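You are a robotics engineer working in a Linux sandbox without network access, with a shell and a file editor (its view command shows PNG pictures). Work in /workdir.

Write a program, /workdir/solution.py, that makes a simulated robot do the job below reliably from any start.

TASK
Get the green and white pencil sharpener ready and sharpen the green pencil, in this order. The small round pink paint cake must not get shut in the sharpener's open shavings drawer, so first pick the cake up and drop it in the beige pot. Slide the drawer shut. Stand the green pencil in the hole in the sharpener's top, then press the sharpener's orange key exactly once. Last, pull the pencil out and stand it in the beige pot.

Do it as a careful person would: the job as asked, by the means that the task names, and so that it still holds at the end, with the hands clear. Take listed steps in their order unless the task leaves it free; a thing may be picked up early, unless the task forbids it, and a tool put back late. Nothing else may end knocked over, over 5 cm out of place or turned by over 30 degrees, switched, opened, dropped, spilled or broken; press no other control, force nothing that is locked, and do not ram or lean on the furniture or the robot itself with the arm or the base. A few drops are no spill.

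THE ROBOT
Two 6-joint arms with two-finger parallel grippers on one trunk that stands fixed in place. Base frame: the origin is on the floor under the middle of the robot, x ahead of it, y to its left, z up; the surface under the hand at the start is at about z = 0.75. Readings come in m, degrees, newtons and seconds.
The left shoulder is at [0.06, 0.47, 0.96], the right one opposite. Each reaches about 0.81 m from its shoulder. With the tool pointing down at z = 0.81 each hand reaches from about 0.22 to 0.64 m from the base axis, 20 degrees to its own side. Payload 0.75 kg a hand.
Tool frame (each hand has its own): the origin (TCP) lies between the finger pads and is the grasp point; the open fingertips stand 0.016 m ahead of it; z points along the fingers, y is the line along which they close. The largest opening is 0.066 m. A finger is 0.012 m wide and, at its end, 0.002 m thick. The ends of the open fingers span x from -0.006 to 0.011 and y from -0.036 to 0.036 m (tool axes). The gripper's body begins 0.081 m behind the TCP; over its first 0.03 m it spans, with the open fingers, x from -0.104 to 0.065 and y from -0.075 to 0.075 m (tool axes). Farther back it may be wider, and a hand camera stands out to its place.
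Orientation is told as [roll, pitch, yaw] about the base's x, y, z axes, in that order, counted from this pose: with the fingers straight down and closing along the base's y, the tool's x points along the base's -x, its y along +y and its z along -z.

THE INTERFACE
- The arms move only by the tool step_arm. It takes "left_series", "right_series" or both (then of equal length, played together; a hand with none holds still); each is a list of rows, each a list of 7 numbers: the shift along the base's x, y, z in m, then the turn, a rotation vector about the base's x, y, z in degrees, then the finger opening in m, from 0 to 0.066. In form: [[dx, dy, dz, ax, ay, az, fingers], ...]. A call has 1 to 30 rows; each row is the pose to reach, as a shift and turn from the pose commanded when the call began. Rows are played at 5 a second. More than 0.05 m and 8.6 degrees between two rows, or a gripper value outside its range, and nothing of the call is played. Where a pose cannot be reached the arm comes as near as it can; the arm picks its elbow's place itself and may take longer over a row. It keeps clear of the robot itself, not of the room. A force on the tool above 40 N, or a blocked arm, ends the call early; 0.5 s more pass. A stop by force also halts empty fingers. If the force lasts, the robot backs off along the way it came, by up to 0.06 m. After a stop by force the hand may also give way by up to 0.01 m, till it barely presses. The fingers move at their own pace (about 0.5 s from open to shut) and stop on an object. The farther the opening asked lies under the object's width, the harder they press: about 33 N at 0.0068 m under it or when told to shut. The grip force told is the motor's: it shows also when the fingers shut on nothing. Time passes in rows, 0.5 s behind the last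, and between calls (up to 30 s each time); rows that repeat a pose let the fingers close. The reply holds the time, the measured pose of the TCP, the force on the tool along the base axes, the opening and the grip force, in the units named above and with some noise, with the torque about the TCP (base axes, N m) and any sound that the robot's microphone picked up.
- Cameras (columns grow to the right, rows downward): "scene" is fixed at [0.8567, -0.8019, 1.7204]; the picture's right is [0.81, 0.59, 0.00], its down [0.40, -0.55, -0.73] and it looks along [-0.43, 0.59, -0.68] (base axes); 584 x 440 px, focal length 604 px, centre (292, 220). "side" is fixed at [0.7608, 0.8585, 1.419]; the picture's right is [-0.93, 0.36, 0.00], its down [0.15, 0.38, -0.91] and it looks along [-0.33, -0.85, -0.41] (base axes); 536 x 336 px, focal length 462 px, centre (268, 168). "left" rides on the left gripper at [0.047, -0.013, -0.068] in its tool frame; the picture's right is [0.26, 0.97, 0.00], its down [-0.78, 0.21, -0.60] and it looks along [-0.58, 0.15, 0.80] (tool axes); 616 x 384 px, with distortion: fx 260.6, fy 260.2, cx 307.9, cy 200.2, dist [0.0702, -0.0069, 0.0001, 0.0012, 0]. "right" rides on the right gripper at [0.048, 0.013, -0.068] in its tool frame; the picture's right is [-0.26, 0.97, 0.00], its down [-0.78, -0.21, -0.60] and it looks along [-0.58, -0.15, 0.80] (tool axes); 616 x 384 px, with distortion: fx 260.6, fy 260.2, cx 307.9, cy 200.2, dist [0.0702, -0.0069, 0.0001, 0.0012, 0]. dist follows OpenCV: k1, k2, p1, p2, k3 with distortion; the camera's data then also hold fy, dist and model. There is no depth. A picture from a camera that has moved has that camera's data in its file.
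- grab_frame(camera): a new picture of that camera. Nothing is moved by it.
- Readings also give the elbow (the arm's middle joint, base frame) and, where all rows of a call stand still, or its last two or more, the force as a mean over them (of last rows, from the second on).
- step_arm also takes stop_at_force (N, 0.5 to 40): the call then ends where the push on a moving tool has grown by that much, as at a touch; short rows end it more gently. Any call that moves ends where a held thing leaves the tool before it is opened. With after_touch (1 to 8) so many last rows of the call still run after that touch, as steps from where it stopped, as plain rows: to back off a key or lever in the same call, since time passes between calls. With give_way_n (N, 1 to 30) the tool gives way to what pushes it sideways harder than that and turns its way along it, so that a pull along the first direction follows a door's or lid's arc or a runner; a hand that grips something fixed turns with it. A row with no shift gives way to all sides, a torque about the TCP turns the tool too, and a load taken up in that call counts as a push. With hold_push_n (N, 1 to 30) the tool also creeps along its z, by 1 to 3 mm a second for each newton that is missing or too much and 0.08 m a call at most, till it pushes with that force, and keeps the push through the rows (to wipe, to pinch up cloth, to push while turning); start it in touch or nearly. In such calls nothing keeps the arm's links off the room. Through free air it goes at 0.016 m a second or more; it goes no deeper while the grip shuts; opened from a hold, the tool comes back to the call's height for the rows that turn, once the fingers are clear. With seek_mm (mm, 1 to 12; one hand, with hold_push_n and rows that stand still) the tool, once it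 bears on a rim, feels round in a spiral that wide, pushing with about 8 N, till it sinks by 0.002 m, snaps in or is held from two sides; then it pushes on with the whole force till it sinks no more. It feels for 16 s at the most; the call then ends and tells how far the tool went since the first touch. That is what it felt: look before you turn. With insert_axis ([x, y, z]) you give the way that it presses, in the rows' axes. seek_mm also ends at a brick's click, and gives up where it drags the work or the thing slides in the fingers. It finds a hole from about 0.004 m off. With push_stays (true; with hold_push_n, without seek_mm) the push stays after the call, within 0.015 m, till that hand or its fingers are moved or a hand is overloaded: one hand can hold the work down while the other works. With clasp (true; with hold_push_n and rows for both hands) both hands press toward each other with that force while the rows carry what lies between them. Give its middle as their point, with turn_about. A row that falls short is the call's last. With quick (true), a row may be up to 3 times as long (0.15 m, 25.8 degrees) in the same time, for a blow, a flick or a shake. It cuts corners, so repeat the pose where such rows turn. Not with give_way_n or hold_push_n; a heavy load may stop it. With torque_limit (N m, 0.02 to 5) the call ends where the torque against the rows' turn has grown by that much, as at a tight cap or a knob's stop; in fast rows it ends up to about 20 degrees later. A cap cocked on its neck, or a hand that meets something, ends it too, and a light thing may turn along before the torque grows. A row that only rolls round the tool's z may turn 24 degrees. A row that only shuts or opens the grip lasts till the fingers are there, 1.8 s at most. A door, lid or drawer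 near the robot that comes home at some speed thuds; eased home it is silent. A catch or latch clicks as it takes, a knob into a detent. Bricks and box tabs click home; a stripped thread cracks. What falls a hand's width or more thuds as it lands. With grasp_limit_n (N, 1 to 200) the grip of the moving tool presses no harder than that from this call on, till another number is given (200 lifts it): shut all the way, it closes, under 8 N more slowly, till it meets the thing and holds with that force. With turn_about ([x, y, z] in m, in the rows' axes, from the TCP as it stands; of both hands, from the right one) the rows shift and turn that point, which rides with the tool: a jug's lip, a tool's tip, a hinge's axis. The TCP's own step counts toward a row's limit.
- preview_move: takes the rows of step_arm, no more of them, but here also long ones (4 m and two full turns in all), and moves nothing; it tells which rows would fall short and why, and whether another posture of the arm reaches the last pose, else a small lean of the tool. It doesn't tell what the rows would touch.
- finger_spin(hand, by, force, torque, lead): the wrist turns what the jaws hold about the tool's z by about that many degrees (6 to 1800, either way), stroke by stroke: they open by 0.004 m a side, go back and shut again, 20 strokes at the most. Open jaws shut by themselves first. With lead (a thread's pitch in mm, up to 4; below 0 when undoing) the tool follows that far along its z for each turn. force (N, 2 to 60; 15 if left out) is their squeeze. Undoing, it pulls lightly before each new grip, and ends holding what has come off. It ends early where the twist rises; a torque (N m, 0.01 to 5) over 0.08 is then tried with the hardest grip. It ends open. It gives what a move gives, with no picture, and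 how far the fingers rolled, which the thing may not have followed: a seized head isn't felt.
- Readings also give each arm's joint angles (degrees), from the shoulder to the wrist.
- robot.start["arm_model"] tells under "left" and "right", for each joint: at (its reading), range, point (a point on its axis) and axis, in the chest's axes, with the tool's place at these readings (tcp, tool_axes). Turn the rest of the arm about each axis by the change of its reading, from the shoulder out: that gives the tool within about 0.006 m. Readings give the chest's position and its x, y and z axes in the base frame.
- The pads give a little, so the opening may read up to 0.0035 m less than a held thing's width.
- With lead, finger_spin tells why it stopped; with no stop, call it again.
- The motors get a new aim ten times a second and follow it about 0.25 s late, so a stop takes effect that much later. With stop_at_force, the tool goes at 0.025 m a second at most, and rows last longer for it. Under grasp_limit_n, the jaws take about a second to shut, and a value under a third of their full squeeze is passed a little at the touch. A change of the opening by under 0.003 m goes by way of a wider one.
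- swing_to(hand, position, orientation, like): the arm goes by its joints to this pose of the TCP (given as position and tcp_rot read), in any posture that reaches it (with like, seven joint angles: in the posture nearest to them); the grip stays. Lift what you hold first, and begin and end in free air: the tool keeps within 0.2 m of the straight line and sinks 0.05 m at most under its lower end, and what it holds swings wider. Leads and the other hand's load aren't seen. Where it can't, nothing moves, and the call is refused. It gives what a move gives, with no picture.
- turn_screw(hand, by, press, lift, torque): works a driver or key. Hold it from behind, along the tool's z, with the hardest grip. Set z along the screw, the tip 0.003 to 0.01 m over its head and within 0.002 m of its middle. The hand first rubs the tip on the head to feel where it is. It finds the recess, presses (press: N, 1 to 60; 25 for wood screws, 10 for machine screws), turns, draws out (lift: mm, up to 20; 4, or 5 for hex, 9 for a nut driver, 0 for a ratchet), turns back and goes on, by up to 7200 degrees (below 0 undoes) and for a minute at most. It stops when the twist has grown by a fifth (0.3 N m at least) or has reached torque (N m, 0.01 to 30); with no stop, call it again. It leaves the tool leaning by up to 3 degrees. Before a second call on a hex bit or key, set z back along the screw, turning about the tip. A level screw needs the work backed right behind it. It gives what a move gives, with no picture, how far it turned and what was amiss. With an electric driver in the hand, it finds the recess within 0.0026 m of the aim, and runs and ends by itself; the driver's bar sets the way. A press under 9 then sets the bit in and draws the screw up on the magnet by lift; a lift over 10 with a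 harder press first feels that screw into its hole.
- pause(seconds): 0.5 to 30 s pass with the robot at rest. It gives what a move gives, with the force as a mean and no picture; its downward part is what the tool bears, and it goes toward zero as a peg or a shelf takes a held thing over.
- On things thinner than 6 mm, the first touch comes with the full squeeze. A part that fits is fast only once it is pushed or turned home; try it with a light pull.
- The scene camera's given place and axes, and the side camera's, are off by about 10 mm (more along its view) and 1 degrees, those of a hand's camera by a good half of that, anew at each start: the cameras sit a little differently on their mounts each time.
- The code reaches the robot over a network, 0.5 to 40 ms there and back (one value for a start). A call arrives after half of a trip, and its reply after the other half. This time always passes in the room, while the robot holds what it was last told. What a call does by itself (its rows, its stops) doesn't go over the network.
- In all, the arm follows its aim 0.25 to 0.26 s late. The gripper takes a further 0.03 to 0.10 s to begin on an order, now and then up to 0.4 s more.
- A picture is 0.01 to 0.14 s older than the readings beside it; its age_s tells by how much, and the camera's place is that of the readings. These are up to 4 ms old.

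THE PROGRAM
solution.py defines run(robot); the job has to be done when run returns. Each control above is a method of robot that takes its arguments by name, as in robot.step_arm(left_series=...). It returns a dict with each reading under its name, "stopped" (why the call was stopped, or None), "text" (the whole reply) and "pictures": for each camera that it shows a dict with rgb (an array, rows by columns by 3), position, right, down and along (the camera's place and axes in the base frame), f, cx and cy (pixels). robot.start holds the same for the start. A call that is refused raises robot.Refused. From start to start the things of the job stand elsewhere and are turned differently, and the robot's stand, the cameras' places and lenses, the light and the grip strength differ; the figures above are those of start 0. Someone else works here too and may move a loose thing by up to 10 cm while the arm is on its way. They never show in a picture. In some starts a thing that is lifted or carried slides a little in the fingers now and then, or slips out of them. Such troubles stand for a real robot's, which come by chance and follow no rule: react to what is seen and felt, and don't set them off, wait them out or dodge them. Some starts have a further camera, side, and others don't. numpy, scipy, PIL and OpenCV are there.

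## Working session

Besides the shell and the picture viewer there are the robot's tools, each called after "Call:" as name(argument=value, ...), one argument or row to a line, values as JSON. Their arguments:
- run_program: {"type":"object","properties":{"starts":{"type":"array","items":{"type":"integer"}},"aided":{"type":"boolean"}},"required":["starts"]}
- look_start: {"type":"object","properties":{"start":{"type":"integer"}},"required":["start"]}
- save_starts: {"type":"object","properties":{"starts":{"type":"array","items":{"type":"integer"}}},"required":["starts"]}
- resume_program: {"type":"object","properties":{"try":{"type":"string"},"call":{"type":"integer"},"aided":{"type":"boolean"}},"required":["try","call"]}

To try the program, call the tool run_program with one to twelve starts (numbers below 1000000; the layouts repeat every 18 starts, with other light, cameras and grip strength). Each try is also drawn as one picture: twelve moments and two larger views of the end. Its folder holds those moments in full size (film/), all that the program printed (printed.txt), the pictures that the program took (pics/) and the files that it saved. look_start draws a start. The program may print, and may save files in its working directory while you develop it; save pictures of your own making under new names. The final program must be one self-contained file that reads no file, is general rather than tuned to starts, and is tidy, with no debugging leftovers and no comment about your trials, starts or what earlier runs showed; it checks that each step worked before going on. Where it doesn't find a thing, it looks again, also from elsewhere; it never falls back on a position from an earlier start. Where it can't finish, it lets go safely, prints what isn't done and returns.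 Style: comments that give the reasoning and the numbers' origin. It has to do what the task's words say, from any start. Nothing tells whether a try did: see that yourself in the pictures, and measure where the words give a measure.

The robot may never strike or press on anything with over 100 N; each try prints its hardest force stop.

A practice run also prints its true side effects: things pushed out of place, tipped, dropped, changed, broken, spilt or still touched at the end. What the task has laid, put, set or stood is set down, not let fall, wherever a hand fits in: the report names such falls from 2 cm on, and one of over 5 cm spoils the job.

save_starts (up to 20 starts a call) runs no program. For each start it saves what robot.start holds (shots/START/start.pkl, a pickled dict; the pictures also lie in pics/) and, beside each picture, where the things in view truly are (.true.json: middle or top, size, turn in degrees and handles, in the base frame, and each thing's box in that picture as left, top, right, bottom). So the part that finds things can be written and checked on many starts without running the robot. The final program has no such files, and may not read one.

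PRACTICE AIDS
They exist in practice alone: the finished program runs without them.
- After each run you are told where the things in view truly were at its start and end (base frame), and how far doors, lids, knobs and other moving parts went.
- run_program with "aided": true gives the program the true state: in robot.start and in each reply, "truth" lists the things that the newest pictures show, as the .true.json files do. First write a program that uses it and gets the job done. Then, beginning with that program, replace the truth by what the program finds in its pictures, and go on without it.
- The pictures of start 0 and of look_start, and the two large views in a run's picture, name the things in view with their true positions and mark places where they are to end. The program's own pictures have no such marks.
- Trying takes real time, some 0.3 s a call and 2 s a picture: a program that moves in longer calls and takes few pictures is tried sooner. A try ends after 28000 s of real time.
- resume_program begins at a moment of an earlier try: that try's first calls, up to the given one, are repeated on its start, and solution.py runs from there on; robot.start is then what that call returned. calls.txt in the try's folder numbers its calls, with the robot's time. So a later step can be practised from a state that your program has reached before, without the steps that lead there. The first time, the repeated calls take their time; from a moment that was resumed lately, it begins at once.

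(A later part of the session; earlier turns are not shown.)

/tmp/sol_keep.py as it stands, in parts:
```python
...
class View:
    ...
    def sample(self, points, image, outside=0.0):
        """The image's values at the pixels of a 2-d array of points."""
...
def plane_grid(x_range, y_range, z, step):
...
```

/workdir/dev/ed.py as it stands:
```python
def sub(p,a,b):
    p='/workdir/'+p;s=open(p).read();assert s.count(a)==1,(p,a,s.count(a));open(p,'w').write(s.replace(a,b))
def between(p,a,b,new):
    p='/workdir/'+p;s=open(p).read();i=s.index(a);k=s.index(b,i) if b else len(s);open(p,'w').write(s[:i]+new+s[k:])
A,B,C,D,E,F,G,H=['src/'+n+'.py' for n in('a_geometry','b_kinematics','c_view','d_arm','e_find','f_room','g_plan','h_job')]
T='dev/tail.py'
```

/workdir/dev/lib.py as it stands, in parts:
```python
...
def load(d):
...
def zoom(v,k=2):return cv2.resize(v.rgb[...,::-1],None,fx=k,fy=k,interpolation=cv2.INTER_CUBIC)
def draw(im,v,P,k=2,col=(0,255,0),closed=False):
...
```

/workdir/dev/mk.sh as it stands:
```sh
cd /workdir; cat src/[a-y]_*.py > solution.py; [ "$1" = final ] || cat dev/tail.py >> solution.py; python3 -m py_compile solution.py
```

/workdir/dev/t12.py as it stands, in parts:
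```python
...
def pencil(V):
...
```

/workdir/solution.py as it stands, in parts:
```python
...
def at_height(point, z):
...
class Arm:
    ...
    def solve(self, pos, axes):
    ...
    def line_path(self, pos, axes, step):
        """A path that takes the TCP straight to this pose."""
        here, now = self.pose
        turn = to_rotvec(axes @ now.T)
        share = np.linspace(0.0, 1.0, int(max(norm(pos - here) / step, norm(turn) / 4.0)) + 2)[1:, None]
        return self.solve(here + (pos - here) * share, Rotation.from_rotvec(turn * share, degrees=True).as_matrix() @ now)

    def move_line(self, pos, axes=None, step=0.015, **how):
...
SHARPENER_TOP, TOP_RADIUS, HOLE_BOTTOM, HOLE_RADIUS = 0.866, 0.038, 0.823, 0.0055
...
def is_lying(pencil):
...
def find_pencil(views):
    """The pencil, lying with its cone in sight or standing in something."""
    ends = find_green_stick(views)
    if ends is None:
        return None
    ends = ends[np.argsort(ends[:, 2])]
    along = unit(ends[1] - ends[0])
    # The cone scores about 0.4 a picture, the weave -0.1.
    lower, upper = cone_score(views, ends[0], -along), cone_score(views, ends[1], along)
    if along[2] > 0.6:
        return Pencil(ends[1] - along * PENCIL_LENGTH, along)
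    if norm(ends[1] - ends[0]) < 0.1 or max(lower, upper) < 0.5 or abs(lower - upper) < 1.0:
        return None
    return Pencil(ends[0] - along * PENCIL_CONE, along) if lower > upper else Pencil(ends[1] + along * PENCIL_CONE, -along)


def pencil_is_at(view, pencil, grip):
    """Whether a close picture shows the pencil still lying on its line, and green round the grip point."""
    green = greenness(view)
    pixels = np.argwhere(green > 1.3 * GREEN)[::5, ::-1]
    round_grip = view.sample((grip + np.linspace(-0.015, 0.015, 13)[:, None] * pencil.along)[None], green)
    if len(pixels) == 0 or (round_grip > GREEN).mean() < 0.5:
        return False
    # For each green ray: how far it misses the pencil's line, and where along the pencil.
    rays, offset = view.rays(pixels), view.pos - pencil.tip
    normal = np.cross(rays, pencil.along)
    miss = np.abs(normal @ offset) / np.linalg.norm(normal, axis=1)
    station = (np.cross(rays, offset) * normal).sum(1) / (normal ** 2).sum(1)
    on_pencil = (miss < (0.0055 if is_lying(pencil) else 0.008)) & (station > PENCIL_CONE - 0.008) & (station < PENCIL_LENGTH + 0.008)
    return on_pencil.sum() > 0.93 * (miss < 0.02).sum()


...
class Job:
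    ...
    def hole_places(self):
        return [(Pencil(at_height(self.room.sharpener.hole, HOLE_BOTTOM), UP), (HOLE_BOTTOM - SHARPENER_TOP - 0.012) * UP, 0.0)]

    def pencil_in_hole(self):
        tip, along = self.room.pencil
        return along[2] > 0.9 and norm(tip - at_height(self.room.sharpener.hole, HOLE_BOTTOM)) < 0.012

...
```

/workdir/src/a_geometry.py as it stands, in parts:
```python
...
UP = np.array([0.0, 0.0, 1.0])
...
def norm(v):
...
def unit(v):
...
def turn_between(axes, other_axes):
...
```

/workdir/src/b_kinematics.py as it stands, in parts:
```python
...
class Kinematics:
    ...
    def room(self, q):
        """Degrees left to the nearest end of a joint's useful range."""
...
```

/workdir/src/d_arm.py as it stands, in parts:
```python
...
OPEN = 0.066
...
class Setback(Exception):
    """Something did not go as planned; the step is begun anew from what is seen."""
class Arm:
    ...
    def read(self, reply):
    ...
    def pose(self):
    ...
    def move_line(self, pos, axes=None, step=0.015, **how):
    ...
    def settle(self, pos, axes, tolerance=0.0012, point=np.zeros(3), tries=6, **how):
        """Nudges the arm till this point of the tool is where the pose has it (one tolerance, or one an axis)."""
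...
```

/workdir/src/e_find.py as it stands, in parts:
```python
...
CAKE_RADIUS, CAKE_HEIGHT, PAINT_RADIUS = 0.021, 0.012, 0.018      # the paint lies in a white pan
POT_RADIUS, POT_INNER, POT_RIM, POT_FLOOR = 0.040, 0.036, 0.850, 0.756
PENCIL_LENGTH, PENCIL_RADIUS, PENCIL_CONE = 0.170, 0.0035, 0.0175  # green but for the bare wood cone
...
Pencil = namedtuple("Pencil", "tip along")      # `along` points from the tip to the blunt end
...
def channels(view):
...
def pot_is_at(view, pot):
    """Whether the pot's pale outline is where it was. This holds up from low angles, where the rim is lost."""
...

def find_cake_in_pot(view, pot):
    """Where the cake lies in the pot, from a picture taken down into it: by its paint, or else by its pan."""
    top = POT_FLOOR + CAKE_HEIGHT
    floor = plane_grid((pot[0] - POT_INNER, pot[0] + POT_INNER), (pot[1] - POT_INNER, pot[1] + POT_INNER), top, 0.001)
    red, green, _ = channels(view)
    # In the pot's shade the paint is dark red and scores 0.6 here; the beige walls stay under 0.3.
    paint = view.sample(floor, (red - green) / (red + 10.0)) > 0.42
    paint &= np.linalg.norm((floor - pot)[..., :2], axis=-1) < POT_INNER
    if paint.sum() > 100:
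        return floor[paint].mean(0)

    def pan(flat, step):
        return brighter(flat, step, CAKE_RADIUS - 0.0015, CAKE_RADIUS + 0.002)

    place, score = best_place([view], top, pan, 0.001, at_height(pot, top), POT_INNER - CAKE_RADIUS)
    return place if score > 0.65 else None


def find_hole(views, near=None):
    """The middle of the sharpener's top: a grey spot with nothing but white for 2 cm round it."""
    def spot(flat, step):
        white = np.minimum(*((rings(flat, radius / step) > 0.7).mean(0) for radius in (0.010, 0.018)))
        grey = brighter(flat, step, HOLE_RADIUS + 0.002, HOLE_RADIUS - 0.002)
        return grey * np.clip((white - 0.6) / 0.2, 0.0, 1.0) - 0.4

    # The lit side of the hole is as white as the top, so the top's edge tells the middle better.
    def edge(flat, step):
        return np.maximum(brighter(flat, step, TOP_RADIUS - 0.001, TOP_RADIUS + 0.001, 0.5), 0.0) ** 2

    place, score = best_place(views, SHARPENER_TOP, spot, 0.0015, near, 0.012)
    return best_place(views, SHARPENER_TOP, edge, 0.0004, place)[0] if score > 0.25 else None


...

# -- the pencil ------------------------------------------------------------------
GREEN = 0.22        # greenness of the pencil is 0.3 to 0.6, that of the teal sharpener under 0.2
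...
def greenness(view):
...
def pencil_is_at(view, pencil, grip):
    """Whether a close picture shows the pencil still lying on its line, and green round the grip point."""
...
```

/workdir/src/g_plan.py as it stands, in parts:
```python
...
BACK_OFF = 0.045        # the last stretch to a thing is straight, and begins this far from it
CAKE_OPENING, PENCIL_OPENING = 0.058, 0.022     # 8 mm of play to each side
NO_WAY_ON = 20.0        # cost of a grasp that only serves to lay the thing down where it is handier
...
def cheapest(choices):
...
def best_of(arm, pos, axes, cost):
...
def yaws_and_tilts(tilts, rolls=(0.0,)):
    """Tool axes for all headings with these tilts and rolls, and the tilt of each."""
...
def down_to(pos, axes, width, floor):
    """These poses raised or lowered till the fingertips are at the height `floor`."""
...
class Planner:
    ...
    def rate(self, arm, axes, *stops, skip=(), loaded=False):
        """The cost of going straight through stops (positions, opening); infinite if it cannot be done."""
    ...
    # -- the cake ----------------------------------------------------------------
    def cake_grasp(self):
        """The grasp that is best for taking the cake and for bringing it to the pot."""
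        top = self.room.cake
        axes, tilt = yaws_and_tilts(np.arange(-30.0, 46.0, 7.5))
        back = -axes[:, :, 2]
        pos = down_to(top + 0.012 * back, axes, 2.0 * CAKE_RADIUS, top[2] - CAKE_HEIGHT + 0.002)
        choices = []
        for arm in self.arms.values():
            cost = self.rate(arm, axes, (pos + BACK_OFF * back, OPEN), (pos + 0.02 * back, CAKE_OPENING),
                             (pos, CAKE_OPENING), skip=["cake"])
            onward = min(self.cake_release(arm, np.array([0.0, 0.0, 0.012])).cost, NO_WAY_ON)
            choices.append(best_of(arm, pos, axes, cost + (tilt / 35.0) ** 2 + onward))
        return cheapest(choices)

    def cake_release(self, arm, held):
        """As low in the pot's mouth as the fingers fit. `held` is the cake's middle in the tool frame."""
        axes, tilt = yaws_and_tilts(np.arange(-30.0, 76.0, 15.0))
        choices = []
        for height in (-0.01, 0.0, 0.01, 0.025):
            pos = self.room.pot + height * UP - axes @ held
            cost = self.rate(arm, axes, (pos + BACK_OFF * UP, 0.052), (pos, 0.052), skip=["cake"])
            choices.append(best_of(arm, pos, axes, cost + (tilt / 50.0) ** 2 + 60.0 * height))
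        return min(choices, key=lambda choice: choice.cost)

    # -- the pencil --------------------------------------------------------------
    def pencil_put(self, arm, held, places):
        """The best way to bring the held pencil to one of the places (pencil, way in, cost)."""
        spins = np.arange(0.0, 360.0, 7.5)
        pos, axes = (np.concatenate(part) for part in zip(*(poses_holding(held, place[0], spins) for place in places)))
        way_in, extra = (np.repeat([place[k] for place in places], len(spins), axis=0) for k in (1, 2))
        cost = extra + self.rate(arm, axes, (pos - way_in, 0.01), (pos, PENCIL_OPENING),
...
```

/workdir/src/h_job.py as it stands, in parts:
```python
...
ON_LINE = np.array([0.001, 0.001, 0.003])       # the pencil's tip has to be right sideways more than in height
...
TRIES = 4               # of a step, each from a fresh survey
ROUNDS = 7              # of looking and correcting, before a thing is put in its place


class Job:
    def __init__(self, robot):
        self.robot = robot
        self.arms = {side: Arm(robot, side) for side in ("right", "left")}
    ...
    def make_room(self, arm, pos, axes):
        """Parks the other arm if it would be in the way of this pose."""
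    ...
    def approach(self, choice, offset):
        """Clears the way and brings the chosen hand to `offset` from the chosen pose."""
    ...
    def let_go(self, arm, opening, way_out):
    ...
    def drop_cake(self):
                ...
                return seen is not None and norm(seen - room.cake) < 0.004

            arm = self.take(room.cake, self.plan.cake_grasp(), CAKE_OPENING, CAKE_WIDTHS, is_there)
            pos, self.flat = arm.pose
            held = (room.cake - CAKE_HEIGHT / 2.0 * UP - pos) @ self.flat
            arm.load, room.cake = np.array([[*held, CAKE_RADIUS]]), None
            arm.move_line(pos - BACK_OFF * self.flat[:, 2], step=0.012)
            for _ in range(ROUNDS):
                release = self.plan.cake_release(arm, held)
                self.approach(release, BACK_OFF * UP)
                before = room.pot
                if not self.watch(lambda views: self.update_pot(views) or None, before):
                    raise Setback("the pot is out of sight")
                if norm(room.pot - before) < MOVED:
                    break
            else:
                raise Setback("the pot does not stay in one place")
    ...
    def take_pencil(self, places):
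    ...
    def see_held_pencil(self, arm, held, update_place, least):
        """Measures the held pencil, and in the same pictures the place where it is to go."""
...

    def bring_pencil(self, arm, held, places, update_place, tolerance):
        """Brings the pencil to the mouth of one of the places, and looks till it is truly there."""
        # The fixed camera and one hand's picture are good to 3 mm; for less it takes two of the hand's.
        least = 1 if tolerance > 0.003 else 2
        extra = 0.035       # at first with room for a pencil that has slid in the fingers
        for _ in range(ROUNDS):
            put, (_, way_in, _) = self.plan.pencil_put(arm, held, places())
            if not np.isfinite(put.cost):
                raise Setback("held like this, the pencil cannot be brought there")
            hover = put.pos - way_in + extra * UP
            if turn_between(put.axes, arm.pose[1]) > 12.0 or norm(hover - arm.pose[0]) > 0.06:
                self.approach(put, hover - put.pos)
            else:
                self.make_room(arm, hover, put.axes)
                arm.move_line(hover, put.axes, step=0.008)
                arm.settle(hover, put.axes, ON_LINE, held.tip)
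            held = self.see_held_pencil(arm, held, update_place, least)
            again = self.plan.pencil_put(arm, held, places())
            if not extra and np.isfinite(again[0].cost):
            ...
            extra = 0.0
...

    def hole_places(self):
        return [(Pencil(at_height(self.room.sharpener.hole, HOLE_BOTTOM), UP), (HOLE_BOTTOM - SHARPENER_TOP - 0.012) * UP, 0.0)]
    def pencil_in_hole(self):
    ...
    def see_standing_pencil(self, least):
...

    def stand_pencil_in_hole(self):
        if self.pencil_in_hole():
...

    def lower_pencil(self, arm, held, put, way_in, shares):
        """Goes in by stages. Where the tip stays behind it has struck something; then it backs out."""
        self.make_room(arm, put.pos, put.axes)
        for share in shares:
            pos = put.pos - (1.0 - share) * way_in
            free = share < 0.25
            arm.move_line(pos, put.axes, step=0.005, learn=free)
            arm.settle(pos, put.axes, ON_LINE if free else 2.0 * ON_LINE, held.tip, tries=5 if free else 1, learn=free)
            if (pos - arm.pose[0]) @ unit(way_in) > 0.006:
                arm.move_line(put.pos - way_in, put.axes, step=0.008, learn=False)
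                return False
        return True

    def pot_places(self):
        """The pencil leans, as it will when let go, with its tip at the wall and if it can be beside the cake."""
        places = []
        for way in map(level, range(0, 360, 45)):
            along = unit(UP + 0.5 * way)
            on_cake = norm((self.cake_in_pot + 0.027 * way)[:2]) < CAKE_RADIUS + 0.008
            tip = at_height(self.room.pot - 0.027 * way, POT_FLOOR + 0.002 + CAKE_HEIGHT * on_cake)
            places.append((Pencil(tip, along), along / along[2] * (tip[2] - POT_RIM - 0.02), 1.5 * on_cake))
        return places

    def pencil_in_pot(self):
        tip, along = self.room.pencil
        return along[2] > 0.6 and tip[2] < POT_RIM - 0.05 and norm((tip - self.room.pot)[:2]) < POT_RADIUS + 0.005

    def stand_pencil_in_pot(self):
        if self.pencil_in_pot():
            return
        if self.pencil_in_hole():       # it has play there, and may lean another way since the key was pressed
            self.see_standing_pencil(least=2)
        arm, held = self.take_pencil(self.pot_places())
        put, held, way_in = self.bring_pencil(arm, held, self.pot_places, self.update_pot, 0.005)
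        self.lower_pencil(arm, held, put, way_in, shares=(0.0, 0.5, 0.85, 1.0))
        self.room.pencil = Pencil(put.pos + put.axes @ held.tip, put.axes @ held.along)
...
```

View /tmp/a.png

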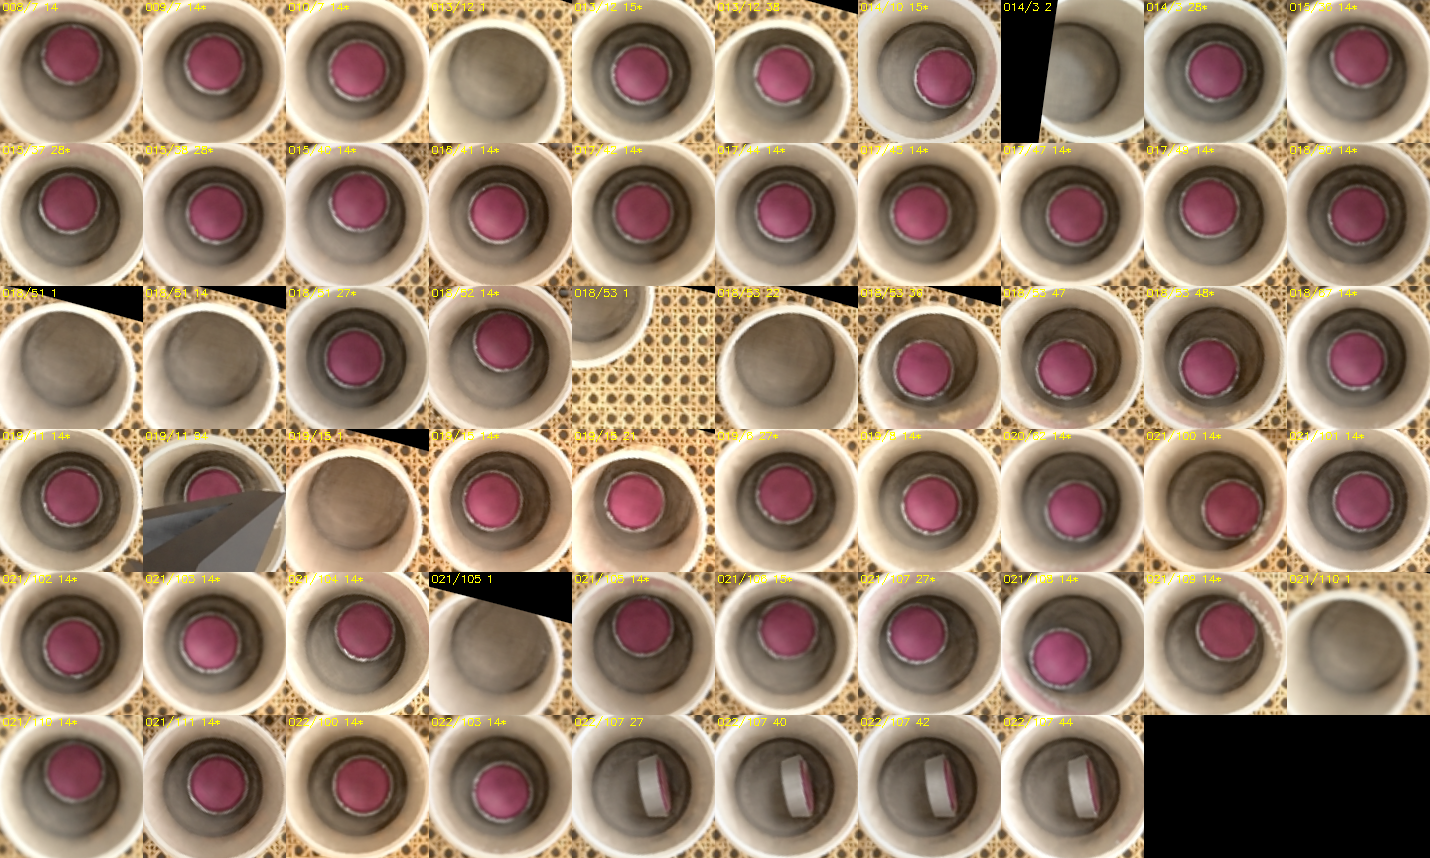

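```bash
cd /workdir; cat > dev/t42.py <<'E'
__name__='x'
exec(open('dev/t41.py').read())
def f(view,pot):
    floor = plane_grid((pot[0] - POT_RADIUS, pot[0] + POT_RADIUS), (pot[1] - POT_RADIUS, pot[1] + POT_RADIUS), POT_FLOOR+CAKE_HEIGHT, 0.001)
    radius=np.linalg.norm((floor - pot)[..., :2], axis=-1)
    col=np.log(view.sample(floor,cv2.GaussianBlur(view.rgb.astype(np.float32),(0,0),0.7))+10)
    g=np.hypot(*np.gradient(col[...,0]))
    inner=radius<0.026
    edge=(g>0.07)&inner
    return np.percentile(g[inner],[50,90,95,99]),edge.sum(),g*inner,col[...,0],edge,radius,floor
ims=[]
for d,i,k,pot,v in L:
    p,n,g,red,edge,radius,floor=f(v,pot)
    s=''
    m=np.zeros_like(edge)
    if n>10:
        m=binary_opening((red>np.median(red[edge]))&(radius<0.032),np.ones((5,5)))
        lab,c=label(m)
        if c:
            k2=np.bincount(lab[binary_dilation(edge,iterations=3)],minlength=c+1)[1:].argmax()+1
            m=lab==k2
            old=find_cake_in_pot(v,pot)
            s=(floor[m].mean(0)-pot)[:2]*1e3, None if old is None else (old-pot)[:2]*1e3,m.sum()
    print(d[5:],i,'*' if i==k else ' ',p.round(3),n,s)
    ims.append(np.dstack([np.clip(g*1500,0,255),m*120,edge*255]).astype(np.uint8))
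c=10
while len(ims)%c:ims.append(ims[0]*0)
ims=[cv2.resize(a,(120,120)) for a in ims]
cv2.imwrite('/tmp/a.png',np.vstack([np.hstack(ims[i:i+c]) for i in range(0,len(ims),c)]))
E
python3 dev/t42.py | sed 's/array//g'
```

```text
008_start7 14   [0.034 0.102 0.147 0.221] 458 (([-9.2145, -0.9497]), ([-12.079 ,   0.3443]), np.int64(1114))
009_start7 14 * [0.051 0.155 0.204 0.274] 777 (([-2.8293, -1.865 ]), ([-5.981 ,  0.2864]), np.int64(1148))
010_start7 14 * [0.058 0.163 0.204 0.269] 923 (([ 4.5434, -6.2103]), ([-1.4299,  0.8231]), np.int64(1774))
013_start12 1   [0.018 0.032 0.036 0.041] 0 
013_start12 15 * [0.054 0.184 0.251 0.333] 898 (([ 3.4915, -7.2814]), ([ 1.4904, -1.4082]), np.int64(1471))
013_start12 38   [0.044 0.144 0.182 0.246] 719 (([ 5.8556, -8.0586]), ([ 1.333, -1.38 ]), np.int64(1655))
014_start10 15 * [0.036 0.134 0.188 0.294] 527 (([ 6.7036, -4.7643]), ([4.042 , 9.8613]), np.int64(1778))
014_start3 2   [0.022 0.057 0.083 1.351] 130 (([ 4.2651, -1.2776]), ([4., 0.]), np.int64(1837))
014_start3 28 * [0.058 0.154 0.212 0.282] 905 (([ 5.848 , -6.8881]), ([-0.2672,  0.4151]), np.int64(1743))
015_start36 14 * [0.035 0.121 0.177 0.261] 566 (([-6.6339, -0.4153]), ([-10.2474,   1.7536]), np.int64(1057))
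015_start37 28 * [0.04  0.156 0.226 0.36 ] 672 (([-4.2635, -2.7384]), ([-7.7408, -1.6588]), np.int64(1078))
015_start38 28 * [0.06  0.167 0.211 0.273] 934 (([ 5.5187, -6.4601]), ([-1.2788,  1.174 ]), np.int64(1741))
015_start40 14 * [0.038 0.122 0.16  0.251] 531 (([-4.6728, -1.6761]), ([-9.4271,  1.3308]), np.int64(923))
016_start41 14 * [0.053 0.181 0.259 0.332] 890 (([ 6.8424, -7.0529]), ([-1.1426, -1.702 ]), np.int64(1720))
017_start42 14 * [0.06  0.167 0.21  0.276] 938 (([-0.3849, -2.214 ]), ([-1.7957, -0.5721]), np.int64(1299))
017_start44 14 * [0.053 0.168 0.222 0.272] 886 (([ 6.079 , -6.5659]), ([-2.6131, -1.2113]), np.int64(1670))
017_start45 14 * [0.043 0.135 0.173 0.229] 641 (([ 5.741 , -8.9928]), ([-1.1575, -6.105 ]), np.int64(1533))
017_start47 14 * [0.049 0.181 0.223 0.276] 819 (([1.2419, 0.2609]), ([0.3264, 2.5175]), np.int64(1265))
017_start49 14 * [0.041 0.141 0.194 0.306] 665 (([ 5.3566, -6.4253]), ([-5.0019, -4.3675]), np.int64(1573))
018_start50 14 * [0.054 0.164 0.223 0.289] 905 (([ 4.8818, -5.5166]), ([-0.0074, -0.2548]), np.int64(1752))
018_start51 1   [0.016 0.028 0.033 0.045] 0 
018_start51 14   [0.014 0.028 0.035 0.045] 0 
018_start51 27 * [0.053 0.173 0.24  0.325] 889 (([ 0.9762, -2.6763]), ([ 0.202 , -2.1937]), np.int64(1387))
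018_start52 14 * [0.039 0.124 0.178 0.302] 588 (([-5.4621, -1.0367]), ([-11.2619,   1.9172]), np.int64(818))
018_start53 1   [0.082 0.281 0.309 0.354] 1243 (([ -6.1386, -14.5516]), ([ 5., -7.]), np.int64(339))
018_start53 22   [0.017 0.033 0.041 0.056] 0 
018_start53 36   [0.032 0.133 0.166 0.219] 444 (([ 7.2195, -6.6204]), ([ 7.2489, -4.3984]), np.int64(1262))
018_start53 47   [0.038 0.142 0.188 0.251] 636 (([ 7.8014, -8.1653]), ([ 7.4221, -4.4758]), np.int64(1319))
018_start53 48 * [0.038 0.147 0.191 0.279] 624 (([ 7.3875, -7.1741]), ([ 6.7673, -4.3745]), np.int64(1396))
018_start67 14 * [0.053 0.168 0.224 0.276] 850 (([ 5.5424, -7.3328]), ([ 1.1584, -1.2349]), np.int64(1803))
019_start11 14 * [0.061 0.201 0.267 0.335] 976 (([-0.8644, -0.2623]), ([-3.0712,  0.1858]), np.int64(1239))
019_start11 94   [0.027 0.168 0.229 0.398] 649 (([-10.3485,  -0.2803]), ([-11.1172,  -1.4414]), np.int64(660))
019_start15 1   [0.015 0.029 0.033 0.04 ] 0 
019_start15 14 * [0.043 0.166 0.221 0.299] 703 (([ 2.38  , -6.9608]), ([-0.3828, -5.6625]), np.int64(1200))
019_start15 21   [0.037 0.152 0.194 0.277] 624 (([ 2.2462, -5.8311]), ([-0.3479, -5.6664]), np.int64(1113))
019_start6 27 * [0.051 0.164 0.206 0.281] 820 (([-2.7317, -1.6502]), ([-5.2189, -0.2713]), np.int64(1215))
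019_start8 14 * [0.05  0.171 0.224 0.278] 808 (([ 7.3346, -6.5067]), ([2.3478, 1.2322]), np.int64(1569))
020_start62 14 * [0.039 0.125 0.155 0.236] 579 (([ 8.2812, -5.892 ]), ([6.2889, 1.856 ]), np.int64(1593))
021_start100 14 * [0.033 0.122 0.17  0.266] 441 (([6.7982, 8.8658]), ([ 6.0559, 11.2088]), np.int64(1140))
021_start101 14 * [0.054 0.194 0.276 0.339] 922 (([0.9976, 0.7321]), ([0.4366, 3.0336]), np.int64(1243))
021_start102 14 * [0.056 0.176 0.234 0.296] 904 (([ 5.0324, -5.6238]), ([2.6113, 1.154 ]), np.int64(1728))
021_start103 14 * [0.052 0.154 0.193 0.261] 843 (([ 7.4466, -5.1358]), ([-0.9774, -2.937 ]), np.int64(1583))
021_start104 14 * [0.038 0.136 0.204 0.326] 633 (([ 4.4684, -5.0423]), ([-8.8139,  4.687 ]), np.int64(1960))
021_start105 1   [0.016 0.029 0.032 0.041] 5 
021_start105 14 * [0.028 0.112 0.179 0.274] 483 (([-9.399 , -0.8845]), ([-12.3219,  -0.2301]), np.int64(1143))
021_start106 15 * [0.034 0.083 0.104 0.172] 333 (([ 5.0699, -5.2138]), ([-9.9291,  0.9397]), np.int64(1946))
021_start107 27 * [0.039 0.129 0.187 0.298] 516 (([-2.916 , -9.6884]), ([-7.0532, -8.3507]), np.int64(1072))
021_start108 14 * [0.033 0.113 0.168 0.243] 424 (([  9.8189, -10.6178]), ([ 9.7287, -8.5339]), np.int64(1248))
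021_start109 14 * [0.037 0.121 0.2   0.301] 507 (([-6.8821,  7.4644]), ([-9.1222,  7.9139]), np.int64(1221))
021_start110 1   [0.016 0.027 0.029 0.036] 6 
021_start110 14 * [0.035 0.108 0.152 0.202] 439 (([-7.3222,  0.2644]), ([-10.5643,   2.1871]), np.int64(1142))
021_start111 14 * [0.053 0.182 0.243 0.302] 846 (([ 5.4547, -5.3681]), ([-1.9836,  2.2348]), np.int64(1812))
022_start100 14 * [0.057 0.181 0.23  0.295] 918 (([0.8791, 2.217 ]), ([-1.0101,  3.6694]), np.int64(1249))
022_start103 14 * [0.048 0.157 0.203 0.258] 764 (([ 4.7331, -6.5714]), ([3.5816, 1.3311]), np.int64(1540))
022_start107 27   [0.046 0.194 0.251 0.308] 668 (([0.6174, 6.2859]), None, np.int64(724))
022_start107 40   [0.046 0.201 0.259 0.316] 670 (([0.569 , 6.4549]), None, np.int64(710))
022_start107 42   [0.046 0.198 0.254 0.312] 681 (([0.434 , 6.7347]), None, np.int64(735))
022_start107 44   [0.044 0.188 0.242 0.301] 643 (([0.7956, 6.6949]), None, np.int64(685))
```

```bash
cd /workdir; cat > /tmp/e.py <<'E'
exec(open('/workdir/dev/ed.py').read())
between(E,'def find_cake_in_pot','def find_hole','''def find_cake_in_pot(view, pot):
    """Where the cake is in the pot, from a picture taken down into it."""
    top = POT_FLOOR + CAKE_HEIGHT
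    floor = plane_grid((pot[0] - POT_INNER, pot[0] + POT_INNER), (pot[1] - POT_INNER, pot[1] + POT_INNER), top, 0.001)
    radius = np.linalg.norm((floor - pot)[..., :2], axis=-1)
    red, green, _ = channels(view)
    # In the pot's shade the paint is dark red and scores 0.6 here; the beige walls stay under 0.3.
    paint = (view.sample(floor, (red - green) / (red + 10.0)) > 0.42) & (radius < POT_INNER)
    # On its face or its edge the cake shows little paint, but still an outline: the bare floor's
    # brightness changes by under 5 % a millimetre.
    shade = np.log(view.sample(floor, cv2.GaussianBlur(red, (0, 0), 0.7)) + 10.0)
    outline = (np.hypot(*np.gradient(shade)) > 0.07) & (radius < POT_INNER - 0.01)
    for part in (paint, outline):
        if part.sum() > 150 and pot_is_at(view, pot):
            return floor[part].mean(0)
    return None


''')
between(G,'    def cake_grasp','    # -- the pencil','''    def cake_grasp(self):
        """The grasp that is best for taking the cake and for bringing it to the pot."""
        top = self.room.cake
        choices = []
        for arm, tilt in product(self.arms.values(), np.arange(-30.0, 46.0, 7.5)):
            axes = yaws_and_tilts([tilt])[0]
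            back = -axes[:, :, 2]
            pos = down_to(top + 0.012 * back, axes, 2.0 * CAKE_RADIUS, top[2] - CAKE_HEIGHT + 0.002)
            cost = self.rate(arm, axes, (pos + BACK_OFF * back, OPEN), (pos + 0.02 * back, CAKE_OPENING),
                             (pos, CAKE_OPENING), skip=["cake"])
            if np.isfinite(cost).any():
                onward = min(self.cake_release(arm, np.array([0.0, 0.0, 0.012]), axes[0]).cost, NO_WAY_ON)
                choices.append(best_of(arm, pos, axes, cost + (tilt / 35.0) ** 2 + onward))
        return cheapest(choices)

    def cake_release(self, arm, held, flat):
        """As low in the pot's mouth as the fingers fit, and with the cake level so that it lands flat.

        `held` is the cake's middle in the tool frame; it is level when the tool has the axes `flat`.
        """
        axes, tilt = yaws_and_tilts(np.arange(-30.0, 76.0, 15.0))
        aslant = np.degrees(np.arccos(np.clip(axes[:, 2] @ flat[2], -1.0, 1.0)))
        choices = []
        for height in (-0.01, 0.0, 0.01, 0.025):
            pos = self.room.pot + height * UP - axes @ held
            cost = self.rate(arm, axes, (pos + BACK_OFF * UP, 0.052), (pos, 0.052), skip=["cake"])
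            choices.append(best_of(arm, pos, axes, cost + (tilt / 70.0) ** 2 + (aslant / 35.0) ** 2 + 60.0 * height))
        return min(choices, key=lambda choice: choice.cost)

''')
sub(H,'self.plan.cake_release(arm, held)','self.plan.cake_release(arm, held, self.flat)')
E
python3 /tmp/e.py; cat > dev/t43.py <<'E'
__name__='x'
exec(open('dev/t41.py').read())
for d,i,k,pot,v in L:
    r=find_cake_in_pot(v,pot)
    print(d[5:],i,'*' if i==k else ' ',pot_is_at(v,pot),None if r is None else ((r-pot)[:2]*1e3).round(0),end=' | ')
E
python3 dev/t43.py; echo; cat dev/plan1.py
```

```text
008_start7 14   True [-12.   0.] | 009_start7 14 * True [-6.  0.] | 010_start7 14 * True [-1.  1.] | 013_start12 1   True None | 013_start12 15 * True [ 1. -1.] | 013_start12 38   True [ 1. -1.] | 014_start10 15 * True [ 4. 10.] | 014_start3 2   False None | 014_start3 28 * True [-0.  0.] | 015_start36 14 * True [-10.   2.] | 015_start37 28 * True [-8. -2.] | 015_start38 28 * True [-1.  1.] | 015_start40 14 * True [-9.  1.] | 016_start41 14 * True [-1. -2.] | 017_start42 14 * True [-2. -1.] | 017_start44 14 * True [-3. -1.] | 017_start45 14 * True [-1. -6.] | 017_start47 14 * True [0. 3.] | 017_start49 14 * True [-5. -4.] | 018_start50 14 * True [-0. -0.] | 018_start51 1   True None | 018_start51 14   True None | 018_start51 27 * True [ 0. -2.] | 018_start52 14 * True [-11.   2.] | 018_start53 1   False None | 018_start53 22   True None | 018_start53 36   True [ 7. -4.] | 018_start53 47   True [ 7. -4.] | 018_start53 48 * True [ 7. -4.] | 018_start67 14 * True [ 1. -1.] | 019_start11 14 * True [-3.  0.] | 019_start11 94   True [-11.  -1.] | 019_start15 1   True None | 019_start15 14 * True [-0. -6.] | 019_start15 21   True [-0. -6.] | 019_start6 27 * True [-5. -0.] | 019_start8 14 * True [2.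 1.] | 020_start62 14 * True [6. 2.] | 021_start100 14 * True [ 6. 11.] | 021_start101 14 * True [0. 3.] | 021_start102 14 * True [3. 1.] | 021_start103 14 * True [-1. -3.] | 021_start104 14 * True [-9.  5.] | 021_start105 1   False None | 021_start105 14 * True [-12.  -0.] | 021_start106 15 * True [-10.   1.] | 021_start107 27 * True [-7. -8.] | 021_start108 14 * True [10. -9.] | 021_start109 14 * True [-9.  8.] | 021_start110 1   True None | 021_start110 14 * True [-11.   2.] | 021_start111 14 * True [-2.  2.] | 022_start100 14 * True [-1.  4.] | 022_start103 14 * True [4. 1.] | 022_start107 27   True [1. 8.] | 022_start107 40   True [1. 8.] | 022_start107 42   True [-0.  9.] | 022_start107 44   True [1. 8.] | 
exec(open('/workdir/dev/plan0.py').read().split("if __name__")[0])
def d(c):
    if c is None or not np.isfinite(c.cost):return 'NONE'
    z=c.axes[:,2];return '%s%.1f t%d b%d'%(c.arm.side[0],c.cost,np.degrees(np.arccos(-z[2])),c.arm.kin.inverse(c.pos,c.axes)[2]-c.arm.kin.crank)
for s in range(18):
    arms,room,P=setup(s);t=time.time();o=[]
    g=P.cake_grasp();o.append(d(g)+' > '+d(P.cake_release(g.arm,np.array([0,0,0.012]))))
    room.cake=None;h,f,_=room.sharpener;tab=at_height(h,0.781)+f*TAB_END
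    o.append('dr '+d(P.poke(tab+f*0.066,tab-f*0.003,['tab','drawer'],0.011)));room.sharpener=Sharpener(h,f,0.)
    hole=[(Pencil(at_height(h,HOLE_BOTTOM),UP),-0.055*UP,0.)];g=P.pencil_grasp(hole);o.append('pen '+d(g))
    if g:
        held=Pencil(g.axes.T@(room.pencil.tip-g.pos),g.axes.T@room.pencil.along);o.append('ins '+d(P.pencil_put(g.arm,held,hole)[0]))
    room.pencil=hole[0][0];k=at_height(h,KEY_TOP)+KEY_OFFSET*f;o.append('key '+d(P.poke(k+0.008*UP,k-0.003*UP,['key','top'])))
    g=P.pencil_grasp(pot_places(room));o.append('out '+d(g))
    if g:
        held=Pencil(g.axes.T@(room.pencil.tip-g.pos),g.axes.T@room.pencil.along);o.append('pot '+d(P.pencil_put(g.arm,held,pot_places(room))[0]))
    print(s,' | '.join(o))
```

```bash
cd /workdir; cat > /tmp/e.py <<'E'
exec(open('/workdir/dev/ed.py').read())
between(H,'    def stand_pencil_in_hole','    def pot_places','''    def lower_pencil(self, arm, held, put, way_in, shares):
        """Goes in by these shares of the way, and no farther once the tip stays behind: it has struck something."""
        self.make_room(arm, put.pos, put.axes)
        for share in shares:
            pos = put.pos - (1.0 - share) * way_in
            free = share < 0.25
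            arm.move_line(pos, put.axes, step=0.005, learn=free)
            arm.settle(pos, put.axes, ON_LINE if free else 2.0 * ON_LINE, held.tip, tries=5 if free else 1, learn=free)
            if (pos - arm.pose[0]) @ unit(way_in) > 0.006:
                break

    def stand_pencil(self, goal):
        """Takes the pencil, stands it in the hole or the pot and lets go; never while it hangs in the air."""
        arm, held = self.take_pencil(goal.places())
        for _ in range(3):
            put, held, way_in = self.bring_pencil(arm, held, goal)
            self.lower_pencil(arm, held, put, way_in, goal.shares)
            pos, axes = arm.pose
            if (put.pos - pos) @ unit(way_in) < goal.deep_enough:
                self.room.pencil = Pencil(pos + axes @ held.tip, axes @ held.along)
                self.let_go(arm, PENCIL_OPENING, -BACK_OFF * put.axes[:, 2])
                return
            arm.move_line(put.pos - way_in, put.axes, step=0.008, learn=False)
        raise Setback("the pencil does not go in")

    def stand_pencil_in_hole(self):
        if self.pencil_in_hole():
            return
        # The hole is 4 mm wider than the pencil, and the pointed tip finds it from a little farther off.
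        self.stand_pencil(Goal(self.hole_places, self.update_hole, 0.003, (0.0, 0.2, 0.5, 0.75, 1.0), 0.006))
        self.see_standing_pencil(least=1)
        if not self.pencil_in_hole():
            raise Setback("the pencil does not stand in the hole")

''')
between(H,'''        arm, held = self.take_pencil(self.pot_places())''','''        self.see_standing_pencil(least=2)
        if not self.pencil_in_pot''','''        # If the tip comes to stand on the cake, that will do.
        self.stand_pencil(Goal(self.pot_places, self.update_pot, 0.005, (0.0, 0.5, 0.85, 1.0), CAKE_HEIGHT + 0.008))
''')
between(H,'    def bring_pencil','    def hole_places','''    def bring_pencil(self, arm, held, goal):
        """Brings the pencil to the mouth of one of the goal's places, and looks till it is truly there."""
        # The fixed camera and one hand's picture are good to 3 mm; for less it takes two of the hand's.
        least = 1 if goal.tolerance > 0.003 else 2
        extra = 0.035       # at first with room for a pencil that has slid in the fingers
        for _ in range(ROUNDS):
            put, (_, way_in, _) = self.plan.pencil_put(arm, held, goal.places())
            if not np.isfinite(put.cost):
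                raise Setback("held like this, the pencil cannot be brought there")
            hover = put.pos - way_in + extra * UP
            if turn_between(put.axes, arm.pose[1]) > 12.0 or norm(hover - arm.pose[0]) > 0.06:
                self.approach(put, hover - put.pos)
            else:
                self.make_room(arm, hover, put.axes)
                arm.move_line(hover, put.axes, step=0.008)
                arm.settle(hover, put.axes, ON_LINE, held.tip)
            held = self.see_held_pencil(arm, held, goal.update, least)
            put, (target, way_in, _) = self.plan.pencil_put(arm, held, goal.places())
            if not extra and np.isfinite(put.cost):
                pos, axes = arm.pose
                off = pos + axes @ held.tip - target.tip + way_in
                if norm(off * [1.0, 1.0, 0.4]) < goal.tolerance and turn_between(put.axes, axes) < 12.0:
                    return put, held, way_in
            extra = 0.0
        raise Setback("the pencil does not come to the right place")

''')
sub(H,'''ROUNDS = 7              # of looking and correcting, before a thing is put in its place
''','''ROUNDS = 7              # of looking and correcting, before a thing is put in its place

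# Where the pencil is to stand: a function that lists its places there, one that corrects them from pictures,
# how exactly the tip has to be over a place, the stages of the way in, and how far short of its end it may stay.
Goal = namedtuple("Goal", "places update tolerance shares deep_enough")
''')
E
python3 /tmp/e.py; sed -i 's/P.cake_release(g.arm,np.array(\[0,0,0.012\])))/P.cake_release(g.arm,np.array([0,0,0.012]),g.axes))/' dev/plan1.py; sed -i "s/    room.cake=None;h,f/    o[-1]+=' sl%d'%angle_between(P.cake_release(g.arm,np.array([0,0,0.012]),g.axes).axes@g.axes[2],UP)+' %.1fs'%(time.time()-t);room.cake=None;h,f/" dev/plan1.py; python3 dev/plan1.py | cut -d'|' -f1
```

```text
0 r2.7 t37 b44 > r1.1 t29 b141 sl7 0.9s 
1 r3.0 t37 b37 > r1.1 t29 b134 sl7 1.1s 
2 l4.2 t29 b54 > l3.3 t60 b37 sl30 0.7s 
3 r0.7 t0 b48 > r0.5 t0 b107 sl0 2.2s 
4 r0.8 t0 b51 > r0.5 t0 b83 sl0 1.5s 
5 r0.8 t7 b50 > r0.6 t0 b66 sl7 1.8s 
6 r0.7 t0 b40 > r0.5 t0 b107 sl0 1.9s 
7 r1.1 t15 b47 > r0.7 t0 b85 sl14 1.3s 
8 r0.8 t7 b47 > r0.6 t0 b88 sl7 2.3s 
9 r2.2 t29 b37 > r1.0 t15 b107 sl14 1.1s 
10 l1.6 t22 b40 > l0.9 t15 b62 sl7 1.0s 
11 r0.8 t7 b39 > r0.5 t0 b97 sl7 2.0s 
12 r0.8 t7 b55 > r0.6 t0 b102 sl7 1.8s 
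13 r0.8 t7 b47 > r0.6 t0 b89 sl7 1.9s 
14 r0.7 t0 b55 > r0.5 t0 b78 sl0 1.8s 
15 r1.9 t29 b46 > r1.0 t15 b117 sl14 1.4s 
16 l1.2 t15 b45 > l0.9 t15 b55 sl0 2.1s 
17 l2.3 t22 b71 > l1.8 t45 b45 sl22 1.0s 
```

```bash
cd /workdir; cut -c1-220 runs/022_start103/notes.txt | sed -n 1,45p
```

```text
85 v12 survey cake [ 0.4744 -0.0642  0.7607] pot [ 0.2643 -0.1084  0.85  ] Sharpener(hole=array([ 0.6177, -0.0288,  0.866 ]), front=array([-0.9998, -0.0186,  0.    ]), drawer=np.float64(0.05650000000000008)) Pencil(tip=a
85 v12 >> drop_cake
92 v12 approach ('r c2.1 t14 h29', array([ 0.4717, -0.0657,  0.7677]))
109 v13   settled r [0.  0.  0.3]
114 v13   settled r [-1.  -1.2 -1. ]
115 v13   settled r [-0.7 -0.4 -0.6]
116 v13 took [-0.8 -0.1 -0.3] w 40.1
118 v13 approach ('r c0.5 t0 h-140', array([ 0.2637, -0.1085,  0.8633]))
123 v14 pot True [ 0.2643 -0.1084  0.85  ]
125 v14   settled r [0.2 0.8 0.4]
134 v15 >> shut_drawer
135 v15 approach ('r c1.3 t29 h19', array([ 0.4702, -0.0292,  0.7801]))
151 v17   settled r [ 0.   0.3 -0.1]
157 v17 SOUND {'heard': 'click'}
170 v19 sharpener Sharpener(hole=array([ 0.6179, -0.0285,  0.866 ]), front=array([-0.9995, -0.0329,  0.    ]), drawer=np.float64(0.0010000000000000286))
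170 v19 >> stand_pencil_in_hole
172 v19 approach ('l c0.9 t20 h-32', array([ 0.4811, -0.0078,  0.7654]))
183 v20 SETBACK a thing is no longer where it was
263 v32 survey cake None pot [ 0.2636 -0.1084  0.85  ] Sharpener(hole=array([ 0.6177, -0.0288,  0.866 ]), front=array([-0.9999, -0.013 ,  0.    ]), drawer=np.float64(0.00250000000000003)) Pencil(tip=array([0.3761, 0.0592
263 v32 >> stand_pencil_in_hole
272 v32 approach ('l c0.9 t20 h-32', array([ 0.4819, -0.0083,  0.7654]))
290 v33   settled l [ 0.3 -0.   0.9]
294 v33   settled l [ 0.7 -0.9  2.7]
298 v33   settled l [ 0.6 -0.9  2.8]
300 v33 took [ 0.6 -1.   2.8] w 6.6
300 v33 held [123.7   0.3 -30.5] [-0.938   0.0018  0.3468] tip [0.3761 0.0592 0.7538] hole [ 0.6177 -0.0288  0.866 ]
302 v33 approach ('l c0.2 t110 h-45', array([ 0.6072, -0.019 ,  0.9496]))
321 v36 held [126.    1.7 -30.6] [-0.9357 -0.0035  0.3528] tip [ 0.6191 -0.0268  0.9089] hole [ 0.6175 -0.0289  0.866 ]
325 v36   settled l [-0.6  0.2 -1.7]
337 v39 held [126.1   2.9 -32.4] [-0.9359 -0.0045  0.3522] tip [ 0.6171 -0.0273  0.8776] hole [ 0.6169 -0.0282  0.866 ]
340 v39   settled l [ 0.2 -0.5  0.2]
342 v39   settled l [0.  0.3 0.2]
344 v39   settled l [-0.4 -0.3 -2.7]
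346 v39   settled l [ 0.2 -0.3 -1. ]
347 v39   settled l [ 0.  -0.1 -1.8]
355 v41 standing Pencil(tip=array([ 0.6183, -0.0263,  0.8268]), along=array([-0.0123, -0.0151,  0.9998]))
355 v41 >> press_key
355 v41 >> stand_pencil_in_hole
357 v41 approach ('r c2.0 t40 h40', array([ 0.5845, -0.0322,  0.8961]))
375 v43   settled r [-0.6 -0.7  0.2]
378 v43 SOUND {'heard': 'click'}
380 v43 >> stand_pencil_in_pot
400 v46 standing Pencil(tip=array([ 0.6178, -0.029 ,  0.8278]), along=array([0.0371, 0.0271, 0.9989]))
402 v46 approach ('r c0.5 t67 h59', array([ 0.6198, -0.0302,  0.9599]))
416 v47   settled r [0.2 0.2 0.5]
```

```bash
cd /workdir; grep -o 'Pencil(tip.*' runs/022_start103/notes.txt | head -3; cat > dev/t44.py <<'E'
exec(open('dev/lib.py').read())
import re
D=load('runs/022_start103');V=D['views']
N=open('runs/022_start103/notes.txt').read()
P=[Pencil(np.array(eval(a)),np.array(eval(b))) for a,b in re.findall(r'Pencil\(tip=array\((.*?)\), along=array\((.*?)\)\)',N)]
ims=[]
for k,pencil in((19,P[0]),(32,P[1])):
    view=V[k];grip=pencil.tip+0.125*pencil.along
    green = greenness(view)
    pixels = np.argwhere(green > 1.3 * GREEN)[::5, ::-1]
    round_grip = view.sample((grip + np.linspace(-0.015, 0.015, 13)[:, None] * pencil.along)[None], green)
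    rays, offset = view.rays(pixels), view.pos - pencil.tip
    normal = np.cross(rays, pencil.along)
    miss = (normal @ offset) / np.linalg.norm(normal, axis=1)
    station = (np.cross(rays, offset) * normal).sum(1) / (normal ** 2).sum(1)
    print(view.located,round_grip,np.percentile(miss,[1,5,25,50,75,95,99]),np.percentile(station,[1,5,25,50,75,95,99]),pencil_is_at(view,pencil,grip))
    im=zoom(view,1)
    for p,m,s in zip(pixels,miss,station):
        ok=abs(m)<0.0055 and PENCIL_CONE-0.008<s<PENCIL_LENGTH+0.008
        if not ok:im[p[1],p[0]]=(0,0,255) if abs(m)<0.02 else (255,0,0)
    draw(im,view,[pencil.tip,pencil.tip+0.17*pencil.along],1,(255,255,255));ims.append(im)
cv2.imwrite('/tmp/a.png',np.hstack(ims))
E
python3 dev/t44.py
```

```text
Pencil(tip=array([0.3753, 0.0598, 0.7537]), along=array([ 0.8424, -0.5388,  0.0006]))
Pencil(tip=array([0.3761, 0.0592, 0.7538]), along=array([ 0.843 , -0.538 ,  0.0002]))
Pencil(tip=array([ 0.6183, -0.0263,  0.8268]), along=array([-0.0123, -0.0151,  0.9998]))
True [[0.1955 0.1966 0.1823 0.1825 0.1876 0.1836 0.1854 0.1938 0.1979 0.21   0.2136 0.2186 0.243 ]] [-0.0029 -0.0027 -0.0018 -0.0001  0.0018  0.0027  0.003 ] [0.072  0.0733 0.0797 0.0901 0.1134 0.158  0.1675] False
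True [[0.1935 0.1821 0.177  0.1788 0.177  0.1759 0.1817 0.1962 0.2011 0.1984 0.2175 0.2339 0.2461]] [-0.0029 -0.0026 -0.0017  0.0001  0.0019  0.0027  0.003 ] [0.0705 0.0719 0.0783 0.0888 0.1111 0.1578 0.1669] False
```

View /tmp/a.png

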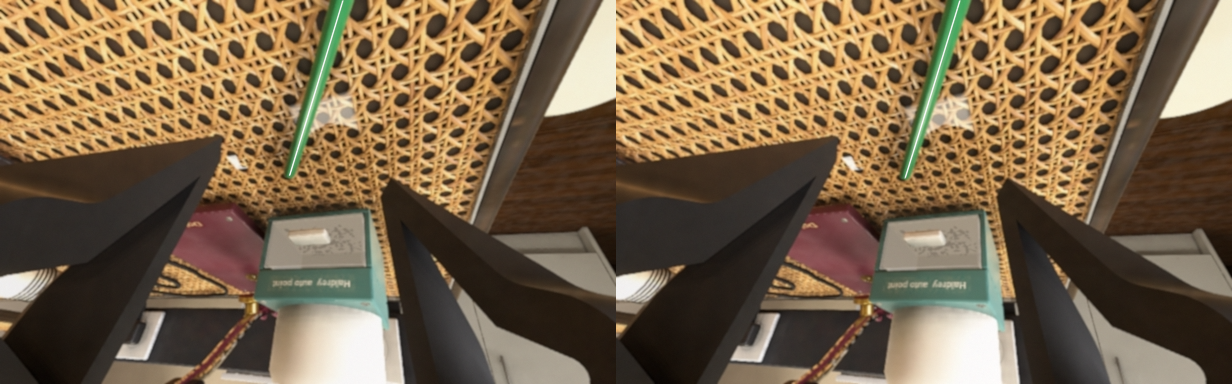

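```bash
cd /workdir; cat > /tmp/e.py <<'E'
exec(open('/workdir/dev/ed.py').read())
sub(E,'''    if len(pixels) == 0 or (round_grip > GREEN).mean() < 0.5:
''','''    if len(pixels) == 0 or (round_grip > 0.4 * GREEN).mean() < 0.5:     # a lamp's glare may pale it
''')
sub(E,'''    on_pencil = (miss < (0.0055 if is_lying(pencil) else 0.008)) & (station > PENCIL_CONE - 0.008) & (station < PENCIL_LENGTH + 0.008)
''','''    on_pencil = miss < (0.0055 if is_lying(pencil) else 0.008)      # standing, it has play in the hole
    on_pencil &= (station > PENCIL_CONE - 0.008) & (station < PENCIL_LENGTH + 0.008)
''')
sub(E,'''    return Pencil(ends[0] - along * PENCIL_CONE, along) if lower > upper else Pencil(ends[1] + along * PENCIL_CONE, -along)
''','''    end, along = (ends[0], along) if lower > upper else (ends[1], -along)
    return Pencil(end - along * PENCIL_CONE, along)
''')
sub(D,'''        return self.solve(here + (pos - here) * share, Rotation.from_rotvec(turn * share, degrees=True).as_matrix() @ now)
''','''        turns = Rotation.from_rotvec(turn * share, degrees=True).as_matrix()
        return self.solve(here + (pos - here) * share, turns @ now)
''')
sub(H,'''        return [(Pencil(at_height(self.room.sharpener.hole, HOLE_BOTTOM), UP), (HOLE_BOTTOM - SHARPENER_TOP - 0.012) * UP, 0.0)]
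''','''        pencil = Pencil(at_height(self.room.sharpener.hole, HOLE_BOTTOM), UP)
        return [(pencil, (HOLE_BOTTOM - SHARPENER_TOP - 0.012) * UP, 0.0)]
''')
sub(H,'''        return along[2] > 0.9 and norm(tip''','''        return along[2] > 0.9 and norm(tip''')
E
python3 /tmp/e.py; sh dev/mk.sh; awk 'length>120{print FILENAME": "FNR": "length}' src/*; python3 -m pyflakes solution.py 2>/dev/null | head; python3 dev/t44.py | tail -2 | cut -c 200-
```

```text
  0.1675] True
8 0.1669] True
```

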